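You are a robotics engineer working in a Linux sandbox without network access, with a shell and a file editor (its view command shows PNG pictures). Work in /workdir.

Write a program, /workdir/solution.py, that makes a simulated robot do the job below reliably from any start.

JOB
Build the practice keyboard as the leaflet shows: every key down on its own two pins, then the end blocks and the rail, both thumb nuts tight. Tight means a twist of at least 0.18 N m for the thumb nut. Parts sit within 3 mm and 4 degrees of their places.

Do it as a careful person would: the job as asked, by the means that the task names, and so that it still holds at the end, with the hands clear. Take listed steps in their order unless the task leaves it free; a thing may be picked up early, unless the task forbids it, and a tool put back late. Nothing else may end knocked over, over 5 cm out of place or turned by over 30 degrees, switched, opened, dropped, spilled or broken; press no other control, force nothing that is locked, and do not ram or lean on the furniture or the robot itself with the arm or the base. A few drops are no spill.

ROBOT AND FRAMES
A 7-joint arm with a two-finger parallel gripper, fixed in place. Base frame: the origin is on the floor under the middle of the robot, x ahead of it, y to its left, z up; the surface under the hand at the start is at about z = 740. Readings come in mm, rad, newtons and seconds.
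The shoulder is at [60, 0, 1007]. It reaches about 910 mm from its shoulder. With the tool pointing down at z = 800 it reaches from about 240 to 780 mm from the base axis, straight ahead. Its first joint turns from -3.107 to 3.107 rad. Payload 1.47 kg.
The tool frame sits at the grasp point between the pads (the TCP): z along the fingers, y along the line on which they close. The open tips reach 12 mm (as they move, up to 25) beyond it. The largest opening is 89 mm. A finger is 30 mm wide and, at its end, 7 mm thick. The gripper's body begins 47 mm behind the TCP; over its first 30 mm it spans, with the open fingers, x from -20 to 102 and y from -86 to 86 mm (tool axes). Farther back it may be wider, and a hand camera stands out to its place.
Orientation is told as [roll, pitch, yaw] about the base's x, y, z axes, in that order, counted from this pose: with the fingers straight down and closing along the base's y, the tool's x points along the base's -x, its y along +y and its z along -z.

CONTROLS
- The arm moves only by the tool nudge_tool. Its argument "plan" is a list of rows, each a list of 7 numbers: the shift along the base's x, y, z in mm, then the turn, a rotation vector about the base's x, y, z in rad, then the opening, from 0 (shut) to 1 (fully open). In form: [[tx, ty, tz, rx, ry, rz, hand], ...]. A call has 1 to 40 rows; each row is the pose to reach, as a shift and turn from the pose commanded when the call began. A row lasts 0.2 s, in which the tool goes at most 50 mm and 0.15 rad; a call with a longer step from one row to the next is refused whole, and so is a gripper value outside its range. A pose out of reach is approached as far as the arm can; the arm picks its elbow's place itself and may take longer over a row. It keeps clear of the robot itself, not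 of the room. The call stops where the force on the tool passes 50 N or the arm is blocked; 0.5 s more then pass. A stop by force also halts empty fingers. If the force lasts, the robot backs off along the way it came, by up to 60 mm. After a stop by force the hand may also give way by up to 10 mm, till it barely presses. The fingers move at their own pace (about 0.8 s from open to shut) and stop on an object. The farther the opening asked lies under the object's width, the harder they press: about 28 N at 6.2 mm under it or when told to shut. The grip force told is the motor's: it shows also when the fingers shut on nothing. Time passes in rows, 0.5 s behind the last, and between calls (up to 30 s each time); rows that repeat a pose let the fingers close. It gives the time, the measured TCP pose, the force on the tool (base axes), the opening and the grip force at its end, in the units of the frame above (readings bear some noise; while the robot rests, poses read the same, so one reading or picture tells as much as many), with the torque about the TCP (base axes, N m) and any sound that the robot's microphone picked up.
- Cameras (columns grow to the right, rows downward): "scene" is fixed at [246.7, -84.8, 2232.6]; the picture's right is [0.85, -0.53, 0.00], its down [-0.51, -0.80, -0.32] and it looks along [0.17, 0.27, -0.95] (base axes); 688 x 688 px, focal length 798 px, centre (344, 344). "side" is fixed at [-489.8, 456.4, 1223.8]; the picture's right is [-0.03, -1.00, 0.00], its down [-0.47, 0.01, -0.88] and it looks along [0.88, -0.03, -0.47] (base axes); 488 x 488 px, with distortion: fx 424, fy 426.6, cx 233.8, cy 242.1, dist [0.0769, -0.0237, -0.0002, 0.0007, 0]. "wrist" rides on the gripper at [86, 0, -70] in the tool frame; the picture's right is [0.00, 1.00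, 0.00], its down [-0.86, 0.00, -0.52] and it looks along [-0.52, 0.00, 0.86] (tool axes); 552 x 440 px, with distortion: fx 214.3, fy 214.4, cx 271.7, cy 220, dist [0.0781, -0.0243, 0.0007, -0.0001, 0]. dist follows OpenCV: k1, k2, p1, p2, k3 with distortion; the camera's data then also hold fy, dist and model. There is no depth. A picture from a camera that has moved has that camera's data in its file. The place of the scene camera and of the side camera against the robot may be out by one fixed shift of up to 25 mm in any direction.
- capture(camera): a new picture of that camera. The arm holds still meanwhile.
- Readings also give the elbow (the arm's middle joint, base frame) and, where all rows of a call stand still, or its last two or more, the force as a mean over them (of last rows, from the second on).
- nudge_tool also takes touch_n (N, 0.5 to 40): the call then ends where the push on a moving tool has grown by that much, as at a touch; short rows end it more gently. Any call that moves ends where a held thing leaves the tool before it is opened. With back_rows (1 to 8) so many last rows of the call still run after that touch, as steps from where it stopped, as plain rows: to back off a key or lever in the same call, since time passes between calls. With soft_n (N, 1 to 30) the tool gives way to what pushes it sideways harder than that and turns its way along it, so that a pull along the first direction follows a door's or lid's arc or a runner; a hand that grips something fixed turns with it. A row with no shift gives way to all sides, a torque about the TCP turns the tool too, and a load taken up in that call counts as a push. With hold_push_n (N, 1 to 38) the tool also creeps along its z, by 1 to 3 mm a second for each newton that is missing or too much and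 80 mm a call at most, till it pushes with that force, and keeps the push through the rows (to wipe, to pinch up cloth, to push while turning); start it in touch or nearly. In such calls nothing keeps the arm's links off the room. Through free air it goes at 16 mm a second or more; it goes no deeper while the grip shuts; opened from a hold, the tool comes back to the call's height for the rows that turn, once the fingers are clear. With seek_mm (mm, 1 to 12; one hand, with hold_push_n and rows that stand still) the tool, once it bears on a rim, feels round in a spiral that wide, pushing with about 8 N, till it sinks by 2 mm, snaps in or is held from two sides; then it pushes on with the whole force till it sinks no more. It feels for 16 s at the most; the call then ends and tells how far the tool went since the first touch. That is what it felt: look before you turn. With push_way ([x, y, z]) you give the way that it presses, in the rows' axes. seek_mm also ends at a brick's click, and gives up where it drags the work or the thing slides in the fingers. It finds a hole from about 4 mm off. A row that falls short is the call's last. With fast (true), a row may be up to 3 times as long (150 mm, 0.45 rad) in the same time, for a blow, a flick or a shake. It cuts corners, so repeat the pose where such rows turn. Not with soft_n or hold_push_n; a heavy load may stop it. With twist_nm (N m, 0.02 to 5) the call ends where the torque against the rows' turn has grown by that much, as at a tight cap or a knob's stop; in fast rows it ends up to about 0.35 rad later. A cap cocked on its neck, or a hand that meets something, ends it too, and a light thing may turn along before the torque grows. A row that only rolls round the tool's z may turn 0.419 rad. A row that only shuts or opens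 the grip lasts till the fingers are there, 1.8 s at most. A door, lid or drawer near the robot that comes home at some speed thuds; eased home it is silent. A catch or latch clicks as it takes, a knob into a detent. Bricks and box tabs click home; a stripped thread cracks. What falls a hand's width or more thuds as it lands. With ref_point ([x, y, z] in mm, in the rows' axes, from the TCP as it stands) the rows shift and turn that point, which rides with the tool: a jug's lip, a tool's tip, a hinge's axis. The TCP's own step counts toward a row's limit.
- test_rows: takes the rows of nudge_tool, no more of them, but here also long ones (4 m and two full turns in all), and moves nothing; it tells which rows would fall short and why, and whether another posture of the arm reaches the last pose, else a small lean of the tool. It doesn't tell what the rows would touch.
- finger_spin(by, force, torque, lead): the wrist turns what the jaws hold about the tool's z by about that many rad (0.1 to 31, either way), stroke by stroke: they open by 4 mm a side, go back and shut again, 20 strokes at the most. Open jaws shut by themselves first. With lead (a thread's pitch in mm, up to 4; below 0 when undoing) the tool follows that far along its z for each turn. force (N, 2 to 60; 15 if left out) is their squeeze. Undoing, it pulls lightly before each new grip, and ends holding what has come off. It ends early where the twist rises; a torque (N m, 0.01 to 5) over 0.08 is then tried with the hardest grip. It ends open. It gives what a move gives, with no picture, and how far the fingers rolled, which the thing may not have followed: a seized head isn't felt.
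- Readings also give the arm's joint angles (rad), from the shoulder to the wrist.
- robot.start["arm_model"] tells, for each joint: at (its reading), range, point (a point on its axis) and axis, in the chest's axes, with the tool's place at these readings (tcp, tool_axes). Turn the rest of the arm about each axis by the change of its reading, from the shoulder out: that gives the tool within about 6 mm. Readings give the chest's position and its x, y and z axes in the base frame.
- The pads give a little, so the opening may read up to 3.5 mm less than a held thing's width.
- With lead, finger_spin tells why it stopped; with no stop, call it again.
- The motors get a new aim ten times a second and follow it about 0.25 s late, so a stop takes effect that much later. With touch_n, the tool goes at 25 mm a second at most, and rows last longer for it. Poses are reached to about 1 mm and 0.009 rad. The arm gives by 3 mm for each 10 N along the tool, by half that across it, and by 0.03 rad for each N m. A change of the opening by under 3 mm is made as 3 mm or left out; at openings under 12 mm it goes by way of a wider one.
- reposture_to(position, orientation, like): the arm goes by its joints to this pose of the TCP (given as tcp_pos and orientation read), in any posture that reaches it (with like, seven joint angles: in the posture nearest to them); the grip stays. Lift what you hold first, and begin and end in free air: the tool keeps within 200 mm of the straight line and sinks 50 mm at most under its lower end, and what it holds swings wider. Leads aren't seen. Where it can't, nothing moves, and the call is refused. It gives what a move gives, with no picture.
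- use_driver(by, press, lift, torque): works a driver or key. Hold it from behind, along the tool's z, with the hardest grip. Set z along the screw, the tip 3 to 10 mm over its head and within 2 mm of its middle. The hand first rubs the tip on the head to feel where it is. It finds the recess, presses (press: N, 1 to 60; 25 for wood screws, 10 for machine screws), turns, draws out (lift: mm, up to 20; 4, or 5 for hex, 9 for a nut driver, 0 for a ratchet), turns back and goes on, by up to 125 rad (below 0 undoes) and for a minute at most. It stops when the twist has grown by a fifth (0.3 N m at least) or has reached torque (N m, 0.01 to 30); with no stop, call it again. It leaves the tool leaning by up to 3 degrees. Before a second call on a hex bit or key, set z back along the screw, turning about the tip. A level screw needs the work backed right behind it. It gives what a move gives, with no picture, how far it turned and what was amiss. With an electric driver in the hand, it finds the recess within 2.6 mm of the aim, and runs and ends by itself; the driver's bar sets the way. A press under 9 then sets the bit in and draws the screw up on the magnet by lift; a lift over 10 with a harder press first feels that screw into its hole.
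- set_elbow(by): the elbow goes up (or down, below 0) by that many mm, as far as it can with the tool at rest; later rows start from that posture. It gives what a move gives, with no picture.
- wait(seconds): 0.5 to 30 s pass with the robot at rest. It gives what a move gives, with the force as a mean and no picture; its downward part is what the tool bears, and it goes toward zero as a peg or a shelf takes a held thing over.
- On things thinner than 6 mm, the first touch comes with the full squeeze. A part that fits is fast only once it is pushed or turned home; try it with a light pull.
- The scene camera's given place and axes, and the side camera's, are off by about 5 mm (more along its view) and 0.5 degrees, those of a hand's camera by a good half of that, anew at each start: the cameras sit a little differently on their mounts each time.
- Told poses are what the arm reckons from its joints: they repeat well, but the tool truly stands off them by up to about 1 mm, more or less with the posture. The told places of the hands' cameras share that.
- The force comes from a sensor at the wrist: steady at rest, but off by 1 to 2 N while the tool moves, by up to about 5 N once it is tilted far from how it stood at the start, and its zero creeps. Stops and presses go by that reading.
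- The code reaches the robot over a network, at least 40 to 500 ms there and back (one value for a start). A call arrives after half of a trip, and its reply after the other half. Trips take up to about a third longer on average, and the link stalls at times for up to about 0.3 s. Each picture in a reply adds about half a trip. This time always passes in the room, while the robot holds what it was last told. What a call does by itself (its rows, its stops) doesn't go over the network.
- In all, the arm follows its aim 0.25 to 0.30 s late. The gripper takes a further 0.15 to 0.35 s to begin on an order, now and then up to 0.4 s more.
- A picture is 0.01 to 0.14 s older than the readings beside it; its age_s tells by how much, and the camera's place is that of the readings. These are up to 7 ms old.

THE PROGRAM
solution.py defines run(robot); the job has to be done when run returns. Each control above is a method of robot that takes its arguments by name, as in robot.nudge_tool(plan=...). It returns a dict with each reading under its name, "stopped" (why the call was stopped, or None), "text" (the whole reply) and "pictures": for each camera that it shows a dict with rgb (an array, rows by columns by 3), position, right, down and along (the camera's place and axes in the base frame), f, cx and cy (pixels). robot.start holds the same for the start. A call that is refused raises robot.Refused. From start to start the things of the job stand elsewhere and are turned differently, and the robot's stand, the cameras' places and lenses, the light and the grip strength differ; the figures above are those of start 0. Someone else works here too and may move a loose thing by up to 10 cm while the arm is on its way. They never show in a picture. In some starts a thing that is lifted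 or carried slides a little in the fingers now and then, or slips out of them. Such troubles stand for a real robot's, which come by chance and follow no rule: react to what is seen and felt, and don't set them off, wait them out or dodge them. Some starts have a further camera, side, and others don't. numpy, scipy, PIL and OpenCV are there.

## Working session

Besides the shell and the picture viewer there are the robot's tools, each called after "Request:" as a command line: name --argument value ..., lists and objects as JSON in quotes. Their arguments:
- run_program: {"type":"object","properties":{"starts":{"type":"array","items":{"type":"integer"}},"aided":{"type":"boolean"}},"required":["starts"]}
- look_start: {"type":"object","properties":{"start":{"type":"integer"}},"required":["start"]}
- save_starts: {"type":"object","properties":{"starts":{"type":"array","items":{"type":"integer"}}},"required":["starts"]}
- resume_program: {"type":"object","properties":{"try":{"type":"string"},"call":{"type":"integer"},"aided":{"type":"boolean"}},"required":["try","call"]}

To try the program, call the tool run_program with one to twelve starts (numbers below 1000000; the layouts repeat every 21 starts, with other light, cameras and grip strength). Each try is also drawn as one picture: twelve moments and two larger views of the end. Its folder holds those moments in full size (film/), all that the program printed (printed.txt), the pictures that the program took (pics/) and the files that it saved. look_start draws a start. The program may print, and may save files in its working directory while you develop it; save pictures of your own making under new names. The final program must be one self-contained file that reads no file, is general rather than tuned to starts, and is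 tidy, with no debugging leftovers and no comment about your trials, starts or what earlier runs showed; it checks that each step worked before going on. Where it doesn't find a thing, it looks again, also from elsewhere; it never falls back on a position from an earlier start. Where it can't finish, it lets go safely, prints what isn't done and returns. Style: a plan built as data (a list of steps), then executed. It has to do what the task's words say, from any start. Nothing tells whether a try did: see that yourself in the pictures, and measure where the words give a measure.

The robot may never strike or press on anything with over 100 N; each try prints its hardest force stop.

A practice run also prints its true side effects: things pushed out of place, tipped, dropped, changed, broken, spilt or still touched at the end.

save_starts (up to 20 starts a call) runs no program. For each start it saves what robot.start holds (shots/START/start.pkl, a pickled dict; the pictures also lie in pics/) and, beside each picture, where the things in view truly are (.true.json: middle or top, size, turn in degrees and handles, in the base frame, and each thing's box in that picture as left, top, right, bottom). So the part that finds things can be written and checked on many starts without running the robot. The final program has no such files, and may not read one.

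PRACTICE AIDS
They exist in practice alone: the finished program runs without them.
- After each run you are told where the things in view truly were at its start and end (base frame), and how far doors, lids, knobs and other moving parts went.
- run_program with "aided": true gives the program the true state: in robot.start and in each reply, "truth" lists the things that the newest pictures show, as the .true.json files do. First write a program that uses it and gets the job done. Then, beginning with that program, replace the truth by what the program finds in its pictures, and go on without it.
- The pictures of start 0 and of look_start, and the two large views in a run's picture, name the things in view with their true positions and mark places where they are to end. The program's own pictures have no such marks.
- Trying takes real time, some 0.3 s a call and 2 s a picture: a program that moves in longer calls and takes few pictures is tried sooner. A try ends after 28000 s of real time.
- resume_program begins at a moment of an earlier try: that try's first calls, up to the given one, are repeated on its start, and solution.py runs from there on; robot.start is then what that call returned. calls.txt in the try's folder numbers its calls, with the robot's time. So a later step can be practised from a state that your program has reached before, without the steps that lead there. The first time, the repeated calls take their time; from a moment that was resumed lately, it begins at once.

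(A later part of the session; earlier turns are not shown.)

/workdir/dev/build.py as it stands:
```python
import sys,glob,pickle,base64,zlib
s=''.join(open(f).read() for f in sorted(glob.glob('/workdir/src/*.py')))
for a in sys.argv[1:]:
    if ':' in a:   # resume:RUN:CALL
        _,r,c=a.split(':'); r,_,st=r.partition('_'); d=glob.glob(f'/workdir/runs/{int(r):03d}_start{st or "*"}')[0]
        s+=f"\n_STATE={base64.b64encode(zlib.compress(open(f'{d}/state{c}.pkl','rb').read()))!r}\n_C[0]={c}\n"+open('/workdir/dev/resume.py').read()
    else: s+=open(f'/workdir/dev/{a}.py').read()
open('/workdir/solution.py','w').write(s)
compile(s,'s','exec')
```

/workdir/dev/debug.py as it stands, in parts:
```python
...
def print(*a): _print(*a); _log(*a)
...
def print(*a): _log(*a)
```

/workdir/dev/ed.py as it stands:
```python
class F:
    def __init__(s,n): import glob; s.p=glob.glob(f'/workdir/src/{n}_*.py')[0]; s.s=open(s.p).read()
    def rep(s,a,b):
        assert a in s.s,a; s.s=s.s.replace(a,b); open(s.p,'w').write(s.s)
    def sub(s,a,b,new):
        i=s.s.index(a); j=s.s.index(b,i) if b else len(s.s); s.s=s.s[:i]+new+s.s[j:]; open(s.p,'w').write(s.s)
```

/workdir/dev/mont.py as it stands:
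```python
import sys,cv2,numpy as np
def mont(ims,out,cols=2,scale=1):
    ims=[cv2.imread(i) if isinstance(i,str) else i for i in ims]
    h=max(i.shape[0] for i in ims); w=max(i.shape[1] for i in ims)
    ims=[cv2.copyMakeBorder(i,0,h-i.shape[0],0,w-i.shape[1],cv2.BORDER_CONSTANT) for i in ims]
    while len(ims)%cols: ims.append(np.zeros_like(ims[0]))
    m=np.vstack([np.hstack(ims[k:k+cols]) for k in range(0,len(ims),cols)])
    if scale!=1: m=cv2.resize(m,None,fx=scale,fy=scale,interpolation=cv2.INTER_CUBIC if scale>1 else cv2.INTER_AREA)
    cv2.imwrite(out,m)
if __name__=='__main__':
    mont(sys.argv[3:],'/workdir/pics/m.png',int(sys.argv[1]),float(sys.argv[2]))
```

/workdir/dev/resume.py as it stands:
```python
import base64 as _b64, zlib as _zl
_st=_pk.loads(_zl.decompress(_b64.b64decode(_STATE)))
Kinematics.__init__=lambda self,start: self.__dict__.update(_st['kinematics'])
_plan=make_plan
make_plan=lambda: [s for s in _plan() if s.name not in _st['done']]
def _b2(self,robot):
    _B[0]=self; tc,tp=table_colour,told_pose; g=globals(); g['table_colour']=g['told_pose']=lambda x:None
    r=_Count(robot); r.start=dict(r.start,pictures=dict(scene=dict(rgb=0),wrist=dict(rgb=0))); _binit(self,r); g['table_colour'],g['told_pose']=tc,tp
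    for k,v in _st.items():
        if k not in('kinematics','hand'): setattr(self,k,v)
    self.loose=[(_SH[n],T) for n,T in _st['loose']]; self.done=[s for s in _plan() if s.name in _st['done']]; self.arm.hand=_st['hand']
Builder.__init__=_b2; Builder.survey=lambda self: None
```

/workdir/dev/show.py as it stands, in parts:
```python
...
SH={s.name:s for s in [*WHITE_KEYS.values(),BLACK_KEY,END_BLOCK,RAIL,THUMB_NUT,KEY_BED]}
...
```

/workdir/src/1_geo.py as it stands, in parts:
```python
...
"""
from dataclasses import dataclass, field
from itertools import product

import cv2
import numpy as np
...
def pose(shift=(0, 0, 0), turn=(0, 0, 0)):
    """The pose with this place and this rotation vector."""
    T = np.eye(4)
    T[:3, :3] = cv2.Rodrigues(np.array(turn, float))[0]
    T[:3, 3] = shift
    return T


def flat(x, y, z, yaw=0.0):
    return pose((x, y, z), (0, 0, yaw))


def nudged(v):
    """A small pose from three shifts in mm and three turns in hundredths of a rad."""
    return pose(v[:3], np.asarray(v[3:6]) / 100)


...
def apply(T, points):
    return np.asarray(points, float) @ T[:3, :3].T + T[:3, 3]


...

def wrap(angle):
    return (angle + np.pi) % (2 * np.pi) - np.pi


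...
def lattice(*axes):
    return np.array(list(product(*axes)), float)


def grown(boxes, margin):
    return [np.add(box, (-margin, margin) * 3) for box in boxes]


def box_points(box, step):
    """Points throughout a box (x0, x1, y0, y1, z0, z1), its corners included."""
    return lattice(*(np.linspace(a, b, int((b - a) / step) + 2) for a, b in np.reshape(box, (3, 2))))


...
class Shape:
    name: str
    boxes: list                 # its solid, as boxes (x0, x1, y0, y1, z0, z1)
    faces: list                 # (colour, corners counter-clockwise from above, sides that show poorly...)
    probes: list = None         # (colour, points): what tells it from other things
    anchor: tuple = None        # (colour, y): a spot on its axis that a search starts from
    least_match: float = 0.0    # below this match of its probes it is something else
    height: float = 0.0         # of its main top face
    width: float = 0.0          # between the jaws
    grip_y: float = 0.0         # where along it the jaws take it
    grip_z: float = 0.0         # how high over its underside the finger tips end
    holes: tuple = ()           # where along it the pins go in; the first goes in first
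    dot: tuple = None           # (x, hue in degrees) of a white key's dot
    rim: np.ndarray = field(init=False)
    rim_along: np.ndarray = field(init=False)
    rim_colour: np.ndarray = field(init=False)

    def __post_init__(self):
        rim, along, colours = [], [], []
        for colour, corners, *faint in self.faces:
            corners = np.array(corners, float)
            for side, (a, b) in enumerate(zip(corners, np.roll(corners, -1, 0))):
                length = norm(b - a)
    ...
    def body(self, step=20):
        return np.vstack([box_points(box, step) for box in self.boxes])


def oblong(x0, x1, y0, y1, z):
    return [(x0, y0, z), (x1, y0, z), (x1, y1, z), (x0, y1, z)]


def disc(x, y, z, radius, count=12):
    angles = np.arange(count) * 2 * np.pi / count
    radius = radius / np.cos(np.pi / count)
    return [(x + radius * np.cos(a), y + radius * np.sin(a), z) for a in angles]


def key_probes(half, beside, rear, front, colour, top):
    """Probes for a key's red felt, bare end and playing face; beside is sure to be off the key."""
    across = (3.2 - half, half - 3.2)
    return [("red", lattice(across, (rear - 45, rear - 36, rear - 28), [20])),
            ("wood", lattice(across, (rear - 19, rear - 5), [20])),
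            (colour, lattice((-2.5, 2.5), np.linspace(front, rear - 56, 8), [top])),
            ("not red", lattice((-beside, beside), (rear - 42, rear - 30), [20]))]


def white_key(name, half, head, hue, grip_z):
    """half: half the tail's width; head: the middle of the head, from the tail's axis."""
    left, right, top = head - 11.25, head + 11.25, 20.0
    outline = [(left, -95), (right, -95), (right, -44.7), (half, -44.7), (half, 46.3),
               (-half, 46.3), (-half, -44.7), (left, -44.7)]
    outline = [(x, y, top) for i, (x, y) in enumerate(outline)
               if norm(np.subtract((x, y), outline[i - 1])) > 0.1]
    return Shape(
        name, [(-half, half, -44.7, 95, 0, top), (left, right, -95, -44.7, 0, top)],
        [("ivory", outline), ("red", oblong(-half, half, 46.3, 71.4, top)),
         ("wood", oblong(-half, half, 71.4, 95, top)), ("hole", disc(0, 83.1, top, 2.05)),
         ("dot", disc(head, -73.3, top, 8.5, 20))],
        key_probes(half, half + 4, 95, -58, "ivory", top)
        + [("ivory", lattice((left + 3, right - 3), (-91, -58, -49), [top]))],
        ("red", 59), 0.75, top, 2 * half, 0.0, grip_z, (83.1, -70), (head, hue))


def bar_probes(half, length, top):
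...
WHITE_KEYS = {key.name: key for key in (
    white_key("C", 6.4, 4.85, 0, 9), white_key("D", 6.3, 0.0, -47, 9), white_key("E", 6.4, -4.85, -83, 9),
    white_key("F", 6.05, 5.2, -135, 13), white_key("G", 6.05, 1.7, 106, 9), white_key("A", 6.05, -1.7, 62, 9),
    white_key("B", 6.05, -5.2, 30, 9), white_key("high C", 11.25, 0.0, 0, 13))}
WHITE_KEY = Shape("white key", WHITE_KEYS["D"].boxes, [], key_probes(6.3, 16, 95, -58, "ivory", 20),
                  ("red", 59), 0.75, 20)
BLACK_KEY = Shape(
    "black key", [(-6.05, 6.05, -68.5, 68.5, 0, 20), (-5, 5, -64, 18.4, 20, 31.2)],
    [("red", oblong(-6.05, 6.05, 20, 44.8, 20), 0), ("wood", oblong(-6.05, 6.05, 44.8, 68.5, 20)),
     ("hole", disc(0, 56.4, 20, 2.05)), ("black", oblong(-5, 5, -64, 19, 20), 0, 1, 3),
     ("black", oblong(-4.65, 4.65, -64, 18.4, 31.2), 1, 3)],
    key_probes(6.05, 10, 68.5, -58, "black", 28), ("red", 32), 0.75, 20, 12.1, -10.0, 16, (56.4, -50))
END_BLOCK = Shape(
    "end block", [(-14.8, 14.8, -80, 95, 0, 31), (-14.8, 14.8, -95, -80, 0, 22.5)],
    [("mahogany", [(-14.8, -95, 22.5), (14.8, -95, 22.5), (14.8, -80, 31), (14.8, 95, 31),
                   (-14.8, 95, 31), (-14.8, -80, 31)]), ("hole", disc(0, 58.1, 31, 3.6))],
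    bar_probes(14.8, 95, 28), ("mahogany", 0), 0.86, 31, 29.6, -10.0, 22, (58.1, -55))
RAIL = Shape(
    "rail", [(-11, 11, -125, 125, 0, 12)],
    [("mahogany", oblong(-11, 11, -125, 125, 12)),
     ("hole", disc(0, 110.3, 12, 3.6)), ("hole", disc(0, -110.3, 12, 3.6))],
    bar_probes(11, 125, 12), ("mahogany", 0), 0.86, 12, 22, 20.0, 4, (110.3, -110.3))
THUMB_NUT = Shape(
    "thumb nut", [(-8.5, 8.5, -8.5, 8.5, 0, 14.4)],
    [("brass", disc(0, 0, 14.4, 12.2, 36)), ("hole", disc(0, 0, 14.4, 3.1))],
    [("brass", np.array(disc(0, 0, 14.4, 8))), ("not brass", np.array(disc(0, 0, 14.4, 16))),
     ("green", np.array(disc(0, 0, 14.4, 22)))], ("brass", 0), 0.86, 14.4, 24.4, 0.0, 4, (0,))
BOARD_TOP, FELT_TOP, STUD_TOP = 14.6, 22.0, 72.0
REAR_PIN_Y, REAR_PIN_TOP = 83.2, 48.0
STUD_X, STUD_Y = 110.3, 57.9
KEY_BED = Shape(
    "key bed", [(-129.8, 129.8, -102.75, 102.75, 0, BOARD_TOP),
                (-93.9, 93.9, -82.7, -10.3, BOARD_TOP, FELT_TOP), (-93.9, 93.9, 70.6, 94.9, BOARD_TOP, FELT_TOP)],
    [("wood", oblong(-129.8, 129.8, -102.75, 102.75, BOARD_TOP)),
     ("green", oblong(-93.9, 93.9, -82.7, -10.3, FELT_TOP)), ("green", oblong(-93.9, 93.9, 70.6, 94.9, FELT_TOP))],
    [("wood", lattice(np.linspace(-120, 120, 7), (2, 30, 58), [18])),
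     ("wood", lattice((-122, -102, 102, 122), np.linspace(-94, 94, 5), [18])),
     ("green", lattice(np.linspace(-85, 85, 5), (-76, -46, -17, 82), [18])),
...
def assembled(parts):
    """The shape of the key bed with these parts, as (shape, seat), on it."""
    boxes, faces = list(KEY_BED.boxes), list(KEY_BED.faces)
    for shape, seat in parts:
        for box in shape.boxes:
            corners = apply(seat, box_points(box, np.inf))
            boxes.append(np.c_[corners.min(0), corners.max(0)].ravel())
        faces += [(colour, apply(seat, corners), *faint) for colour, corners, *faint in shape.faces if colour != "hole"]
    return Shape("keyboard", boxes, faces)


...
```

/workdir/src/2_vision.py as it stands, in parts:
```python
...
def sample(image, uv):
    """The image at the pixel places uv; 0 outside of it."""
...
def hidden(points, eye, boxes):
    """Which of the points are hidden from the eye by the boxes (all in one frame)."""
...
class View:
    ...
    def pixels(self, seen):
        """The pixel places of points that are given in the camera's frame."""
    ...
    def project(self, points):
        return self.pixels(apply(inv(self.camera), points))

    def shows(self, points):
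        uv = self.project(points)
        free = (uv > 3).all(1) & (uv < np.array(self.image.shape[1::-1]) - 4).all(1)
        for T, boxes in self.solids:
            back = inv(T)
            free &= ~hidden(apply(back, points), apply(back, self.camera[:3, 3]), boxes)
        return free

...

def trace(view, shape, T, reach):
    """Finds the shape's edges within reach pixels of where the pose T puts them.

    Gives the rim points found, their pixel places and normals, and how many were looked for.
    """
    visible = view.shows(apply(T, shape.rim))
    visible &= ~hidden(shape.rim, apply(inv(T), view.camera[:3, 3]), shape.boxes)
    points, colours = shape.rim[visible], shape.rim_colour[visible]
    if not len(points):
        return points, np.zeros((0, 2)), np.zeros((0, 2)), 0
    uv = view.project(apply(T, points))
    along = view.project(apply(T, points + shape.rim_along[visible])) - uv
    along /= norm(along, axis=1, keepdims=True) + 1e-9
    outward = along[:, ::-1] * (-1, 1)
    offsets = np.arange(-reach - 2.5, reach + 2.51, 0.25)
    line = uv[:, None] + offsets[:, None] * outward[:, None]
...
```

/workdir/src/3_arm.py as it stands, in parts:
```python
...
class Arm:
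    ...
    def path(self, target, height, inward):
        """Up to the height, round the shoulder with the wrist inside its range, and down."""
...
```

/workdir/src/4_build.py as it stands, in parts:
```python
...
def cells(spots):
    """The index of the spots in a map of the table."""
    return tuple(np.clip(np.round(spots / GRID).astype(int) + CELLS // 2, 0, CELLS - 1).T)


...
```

View /workdir/pics/m.png

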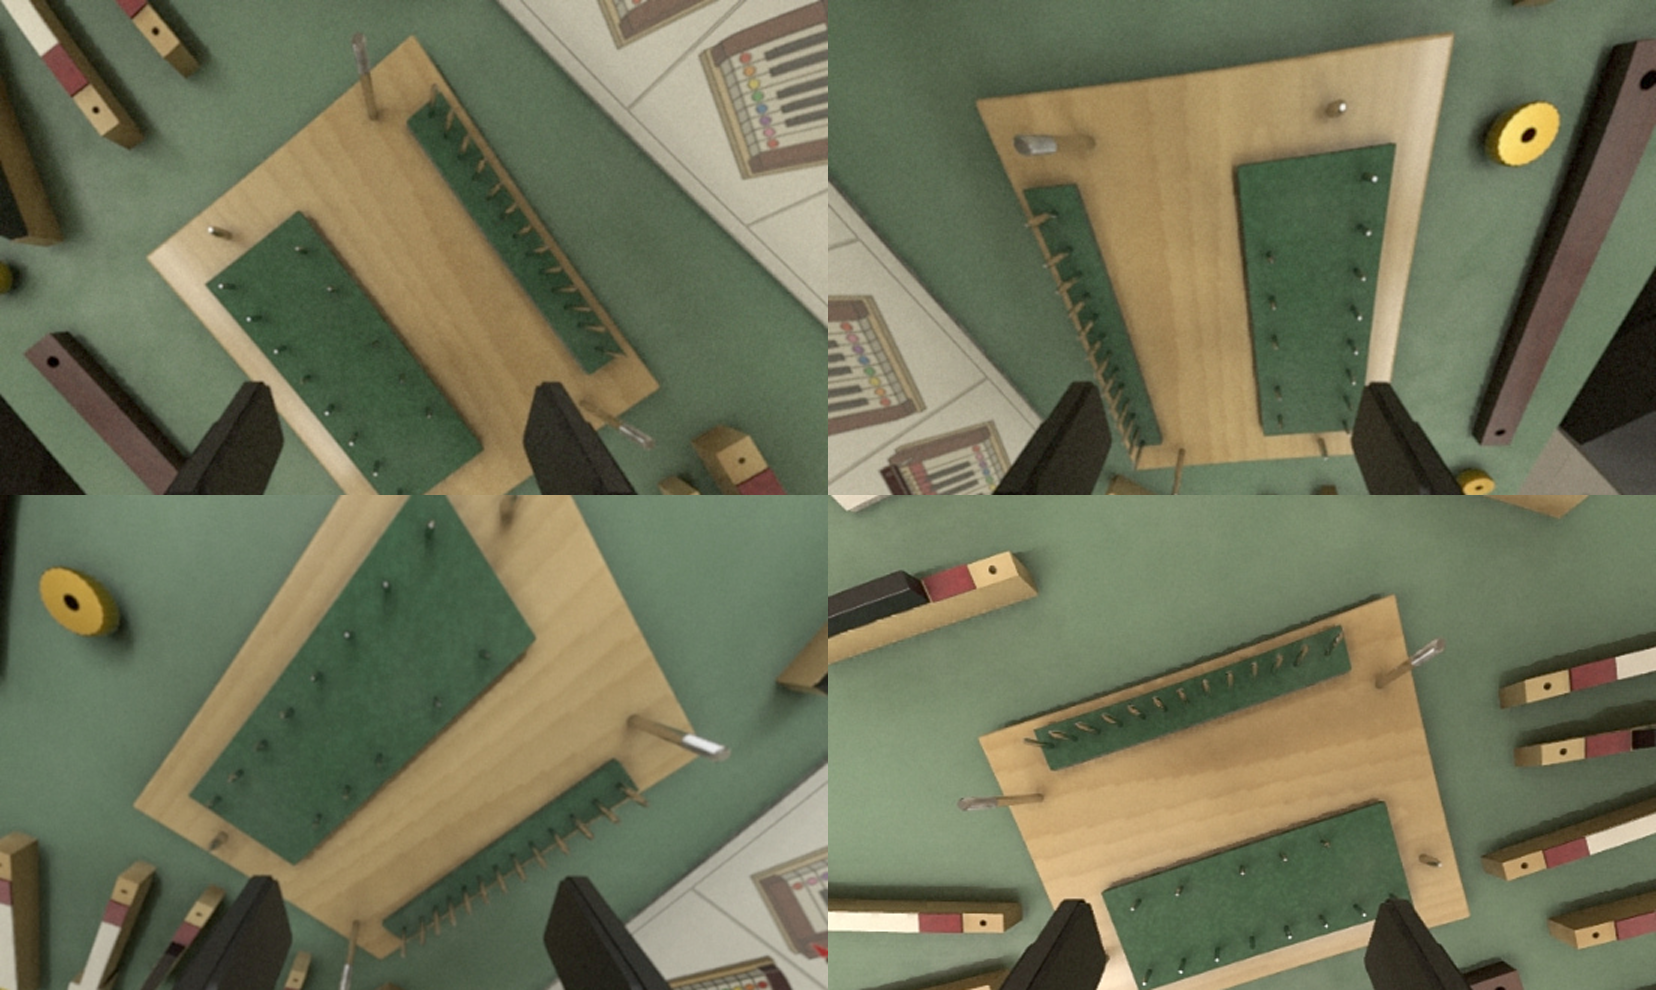

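```bash
cd /workdir && cp -r src src_v14 && cat > /tmp/e.py <<'E'
import sys; sys.path.insert(0,'/workdir/dev')
from ed import F
g=F(1)
g.rep('''from dataclasses import dataclass, field
from itertools import product
''','''from dataclasses import dataclass, field
from functools import cached_property
from itertools import product
''')
g.rep('''def wrap(angle):''','''def tilt_of(T):
    return np.arccos(np.clip(T[2, 2], -1, 1))


def wrap(angle):''')
g.rep('''    name: str
    boxes: list                 # its solid''','''    name: str
    stuff: str                  # its colour where no face tells another
    boxes: list                 # its solid''')
g.rep('''    dot: tuple = None           # (x, hue in degrees) of a white key's dot
''','''    dot: tuple = None           # (x, hue in degrees) of a white key's dot
    foot: int = -1              # the end that it can stand on: -1 for the front, 1 for the rear
''')
g.rep('''        return np.vstack([box_points(box, step) for box in self.boxes])
''','''        return np.vstack([box_points(box, step) for box in self.boxes])

    @cached_property
    def skin(self):
        """Points spread evenly over its outside, in no order, with their normals and colours."""
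        chance, points, normals = np.random.default_rng(0), [], []
        for box, axis, side in product(self.boxes, range(3), (0, 1)):
            ranges = np.reshape(box, (3, 2))
            axes = [[(a, b)[side]] if i == axis else np.arange(a + (b - a) % 1.5 / 2, b, 1.5)
                    for i, (a, b) in enumerate(ranges)]
            points.append(lattice(*axes))
            normals.append(np.tile(np.eye(3)[axis] * (2 * side - 1), (len(points[-1]), 1)))
        points, normals = np.vstack(points), np.vstack(normals)
        outside = points + 0.2 * normals
        covered = [((outside > box[0::2]) & (outside < box[1::2])).all(1) for box in self.boxes]
        kept = chance.permutation(np.flatnonzero(~np.any(covered, axis=0)))
        points, normals = points[kept], normals[kept]
        colours = np.full(len(points), self.stuff, object)
        for colour, corners, *_ in self.faces:
            corners = np.array(corners)
            within = Delaunay(corners[:, :2]).find_simplex(points[:, :2], tol=0.001) >= 0
            colours[within & ((points[:, 2] > corners[:, 2].min() - 1) | (colour == "hole"))] = colour
        return points, normals, colours

    def resting(self, turn):
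        """Its pose, turned by this rotation vector, as it rests on a table at the origin."""
        T = pose(turn=turn)
        T[:3, 3] = -np.r_[apply(T, (0, 0, self.height / 2))[:2], apply(T, self.body())[:, 2].min()]
        return T

    @property
    def lying(self):
        """Its resting poses: upright, on one side, upside down, on the other side."""
        return [self.resting((0, k * np.pi / 2, 0)) for k in range(4)]

    @property
    def standing(self):
        return self.resting((-self.foot * np.pi / 2, 0, 0))
''')
g.rep('''def key_probes(half''','''def drum(radius, z0, z1, count):
    """Boxes that make up an upright cylinder."""
    angles = (np.arange(count) + 0.5) * np.pi / 2 / count
    return [(-x, x, -y, y, z0, z1) for x, y in zip(radius * np.cos(angles), radius * np.sin(angles))]


def key_probes(half''')
g.rep('''        name, [(-half, half, -44.7''','''        name, "wood", [(-half, half, -44.7''')
g.rep('Shape("white key", WHITE','Shape("white key", "wood", WHITE')
g.rep('"black key", [(','"black key", "wood", [(')
g.rep('''"end block", [(-14.8, 14.8, -80, 95, 0, 31), (-14.8, 14.8, -95, -80, 0, 22.5)],''','''"end block", "mahogany",
    [(-14.8, 14.8, -80, 95, 0, 31), (-14.8, 14.8, -86, -80, 0, 27.6), (-14.8, 14.8, -95, -86, 0, 22.5)],''')
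g.rep('''("hole", disc(0, 58.1, 31, 3.6))],''','''("hole", disc(0, 58.1, 31, 3.6, 18))],''')
g.rep('29.6, -10.0, 22, (58.1, -55))','29.6, -10.0, 22, (58.1, -55), foot=1)')
g.rep('"rail", [(','"rail", "mahogany", [(')
g.rep('("hole", disc(0, 110.3, 12, 3.6))','("hole", disc(0, 110.3, 12, 3.6, 18))')
g.rep('"thumb nut", [(-8.5, 8.5, -8.5, 8.5, 0, 14.4)],','"thumb nut", "brass", drum(12.5, 4.4, 14.4, 5) + drum(6.6, 0, 4.4, 3),')
g.rep('''"key bed", [(-129.8, 129.8, -102.75, 102.75, 0, BOARD_TOP),
                (-93.9''','''"key bed", "wood",
    [(-129.8, 129.8, -102.75, 102.75, 0, BOARD_TOP),
     (-93.9''')
g.rep('Shape("keyboard", boxes','Shape("keyboard", "wood", boxes')
g.rep('''STUD_X, STUD_Y = 110.3, 57.9
''','''STUD_X, STUD_Y = 110.3, 57.9
WHITE_X = (-87.1, -58.75, -30.4, -16.95, 10.07, 36.93, 63.9, 82.25)
BLACK_X = (-72.85, -44.65, -3.36, 23.5, 50.36)
PINS = np.vstack([lattice(WHITE_X + BLACK_X, [REAR_PIN_Y], [REAR_PIN_TOP]),
                  lattice([x + key.dot[0] for x, key in zip(WHITE_X, WHITE_KEYS.values())], [-70], [35.5]),
                  lattice(BLACK_X, [-23], [35.5]),
                  lattice((-STUD_X, STUD_X), [STUD_Y], [STUD_TOP]), lattice((-STUD_X, STUD_X), [-55], [32])])
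''')

v=F(2)
v.rep('''def trace(view, shape, T, reach):
    """Finds the shape's edges within reach pixels of where the pose T puts them.

    Gives the rim points found, their pixel places and normals, and how many were looked for.
    """
    visible = view.shows(apply(T, shape.rim))
    visible &= ~hidden(shape.rim, apply(inv(T), view.camera[:3, 3]), shape.boxes)
''','''def in_sight(view, shape, T):
    """Which of the shape's rim points the view shows with the shape at T."""
    return view.shows(apply(T, shape.rim)) & ~hidden(shape.rim, apply(inv(T), view.camera[:3, 3]), shape.boxes)


def trace(view, shape, T, reach):
    """Finds the shape's edges within reach pixels of where the pose T puts them.

    Gives the rim points found, their pixel places and normals, and how many were looked for.
    """
    visible = in_sight(view, shape, T)
''')
v.s+='''

# ---------------------------------------------------------------------------- parts in any pose

# The colours that a surface may show, lit or in the shade, and how much each counts.
LOOKS = {
    "green": {"green": 1}, "wood": {"wood": 1, "flank": 1, "black": 0.2}, "ivory": {"ivory": 1, "black": 0.3},
    "red": {"red": 1, "mahogany": 0.6}, "black": {"black": 1}, "brass": {"brass": 1, "flank": 0.5},
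    "mahogany": {"mahogany": 1, "red": 0.8, "black": 0.4}, "hole": {"hole": 1}, "dot": {"dot": 1, "ivory": 0.5},
}


class Clues:
    """Tells for each pixel of a view how much better a colour explains it than the known things do."""

    def __init__(self, view, points, colours):
        """points: the known surfaces; where their colours are not among LOOKS, anything may show."""
        self.view = view
        height, width = view.image.shape[:2]
        seen = apply(inv(view.camera), points)
        u, v = (view.pixels(seen) / 3).astype(int).T
        order = np.argsort(-seen[:, 2])
        order = order[((seen[:, 2] > 30) & (u >= 0) & (v >= 0) & (u <= width // 3) & (v <= height // 3))[order]]
        drawn = np.full((height // 3 + 1, width // 3 + 1), "", object)
        drawn[v[order], u[order]] = colours[order]

        def about(cells):
            return np.kron(cv2.dilate(cells.astype(np.uint8), np.ones((3, 3))), np.ones((3, 3)))[:height, :width]

        fit = {name: sum(weight * view.chance[colour] for colour, weight in looks.items())
               for name, looks in LOOKS.items()}
        known = np.max([about(drawn == name) * fit[name] for name in LOOKS] + [about(drawn == "any"), 1 - about(drawn != "")], 0)
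        clear = np.zeros((height, width), np.uint8)
        clear[2:-2, 2:-2] = 1
        for T, boxes in view.solids:
            for box in grown(boxes, 1):
                corners = apply(inv(view.camera) @ T, box_points(box, 12))
                if (corners[:, 2] > 10).sum() > 2:
                    cv2.fillConvexPoly(clear, cv2.convexHull(view.pixels(corners[corners[:, 2] > 10]).astype(np.int32)), 0)
        self.gain = np.float32([clear * np.log((0.1 + fit[name]) / (0.1 + known)) for name in LOOKS])

    def for_any_of(self, shape, points):
        """How much the pixels at these points speak for some colour of the shape."""
        kinds = [i for i, name in enumerate(LOOKS) if name in set(shape.skin[2]) - {"hole", "dot"}]
        return sample(cv2.GaussianBlur(self.gain[kinds].max(0), (0, 0), 2), self.view.project(points))


def support(clues, shape, poses, count):
    """How much the views speak for the shape at each of the poses, by so many points of its skin."""
    points, normals, colours = (values[:count] for values in shape.skin)
    points, normals = np.float32(points), np.float32(normals)
    kinds = np.array([list(LOOKS).index(colour) for colour in colours])
    total = np.zeros(len(poses))
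    for clue in clues:
        placed = np.float32(inv(clue.view.camera) @ poses)
        turned = placed[:, :3, :3].transpose(0, 2, 1)
        seen = points @ turned + placed[:, None, :3, 3]
        facing = np.maximum(-np.einsum("ijk,ijk->ij", normals @ turned, seen), 0) / norm(seen, axis=2)
        u, v = np.clip(clue.view.pixels(seen) + 0.5, 0, np.array(clue.gain.shape[:0:-1]) - 1).astype(int).transpose(2, 0, 1)
        total += (facing * clue.gain[kinds, v, u]).mean(1)
    return 4 * total / len(clues)


def climb(clues, shape, T, spread, rounds, count):
    """The best supported pose near T, and its support."""
    chance, middle = np.random.default_rng(0), pose((0, 0, shape.height / 2))
    swing = 60 / shape.half_length
    spread = spread * np.array([1, 1.5, 1, swing * 1.6, 6, swing * 1.6])
    for _ in range(rounds):
        steps = chance.normal(size=(40, 6)) * spread
        steps = np.vstack([steps, -steps])
        scores = support(clues, shape, T @ middle @ np.array([nudged(step) for step in steps]) @ inv(middle), count)
        best = steps[np.argsort(-scores)[:12]]
        T = T @ middle @ nudged(best.mean(0)) @ inv(middle)
        spread = 0.5 * spread + 0.45 * np.sqrt((best ** 2).mean(0))
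    return support(clues, shape, T[None], count)[0], T


def likely_axes(clues, shape, near, level):
    """Poses whose y axes run where the views show something as long as the shape."""
    step, reach = 4, 50
    length = int(0.9 * shape.half_length / step) * (shape is not THUMB_NUT)
    heights = np.arange(7, 92, 6)
    across = np.arange(-reach - length, reach + length + 1) * step
    grid = np.stack(np.meshgrid(near[0] + across, near[1] + across, level + heights, indexing="ij"), -1)
    volume = np.moveaxis(sum(clue.for_any_of(shape, grid) for clue in clues), 2, 0).copy()
    shares = np.linspace(-1, 1, 11)
    rods = list(product(np.arange(0, np.pi, 0.07) if length else [0], *[range(0, len(heights), 2)] * 2))
    best, which = np.full((2 * reach + 1,) * 2, -np.inf), np.zeros((2 * reach + 1,) * 2, int)
    for index, (yaw, front, rear) in enumerate(rods):
        if length or front == rear:
            offsets = np.c_[np.interp(shares, (-1, 1), (front, rear)), length * (1 + np.outer(shares, (-np.sin(yaw), np.cos(yaw))))]
            score = sum(volume[k, i:i + 2 * reach + 1, j:j + 2 * reach + 1] for k, i, j in np.round(offsets).astype(int))
            which[score > best] = index
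            best = np.maximum(best, score)
    for _ in range(5):
        i, j = np.unravel_index(best.argmax(), best.shape)
        best[max(i - 5, 0):i + 6, max(j - 5, 0):j + 6] = -np.inf
        yaw, front, rear = rods[which[i, j]]
        middle = grid[i + length, j + length, (front + rear) // 2]
        yield flat(*middle, yaw) @ pose(turn=(np.arctan2(heights[rear] - heights[front], 2 * length * step), 0, 0))


def find_anyhow(clues, shape, near, level):
    """The support and pose of a part of this shape that lies in any way about the pose near."""
    turns = np.arange(0, 2 * np.pi, np.pi / 2 if shape is THUMB_NUT else np.pi)
    guesses = [near] + [axis @ flat(0, 0, 0, turn) @ pose(turn=(0, k * np.pi / 2, 0)) @ pose((0, 0, -shape.height / 2))
                        for axis in likely_axes(clues, shape, near[:2, 3], level) for turn in turns for k in range(4)]
    for keep, spread, rounds, count in ((14, 4, 7, 250), (4, 2, 7, 900), (1, 1, 7, 4000)):
        found = sorted((climb(clues, shape, T, spread, rounds, count) for T in guesses), key=lambda hit: -hit[0])
        guesses = [T for _, T in found[:keep]]
    return found[0]
'''
open(v.p,'w').write(v.s)
E
python3 /tmp/e.py && python3 dev/build.py && python3 - <<'E'
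import sys; sys.path.insert(0,'/workdir/dev')
from show import *
import time,collections
for s in SH.values():
    t=time.time(); p,n,c=s.skin; print(s.name,len(p),dict(collections.Counter(c)),round(time.time()-t,2))
print(np.round(BLACK_KEY.lying[1],2),np.round(END_BLOCK.standing,2))
E
python3 -c "import scipy,numpy,cv2,sys;print(scipy.__version__,numpy.__version__,cv2.__version__,sys.version)"
```

```text
C 6730 {'wood': 5258, 'hole': 14, 'ivory': 1169, 'red': 187, 'dot': 102} 0.01
D 6730 {'wood': 5258, 'hole': 14, 'ivory': 1169, 'red': 187, 'dot': 102} 0.01
E 6730 {'wood': 5258, 'hole': 14, 'ivory': 1169, 'red': 187, 'dot': 102} 0.0
F 6730 {'wood': 5258, 'hole': 14, 'ivory': 1169, 'red': 187, 'dot': 102} 0.0
G 6730 {'wood': 5258, 'hole': 14, 'ivory': 1169, 'red': 187, 'dot': 102} 0.0
A 6730 {'wood': 5258, 'hole': 14, 'ivory': 1169, 'red': 187, 'dot': 102} 0.0
B 6730 {'wood': 5258, 'hole': 14, 'ivory': 1169, 'red': 187, 'dot': 102} 0.0
high C 7872 {'wood': 5939, 'ivory': 1530, 'red': 289, 'dot': 102, 'hole': 12} 0.01
black key 5476 {'wood': 3891, 'red': 187, 'black': 1384, 'hole': 14} 0.0
end block 11186 {'mahogany': 11150, 'hole': 36} 0.01
rail 7922 {'mahogany': 7856, 'hole': 66} 0.01
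thumb nut 1513 {'brass': 1412, 'hole': 101} 0.0
key bed 57328 {'green': 8952, 'wood': 48376} 0.04
[[  0.     0.     1.   -10.  ]
 [  0.     1.     0.    -0.  ]
 [ -1.     0.     0.     6.05]
 [  0.     0.     0.     1.  ]] [[  1.    0.    0.   -0. ]
 [  0.    0.    1.  -15.5]
 [  0.   -1.    0.   95. ]
 [  0.    0.    0.    1. ]]
1.16.1 2.3.5 4.12.0 3.13.15 (main, Aug  5 2026, 12:25:43) [GCC 15.3.0]
```

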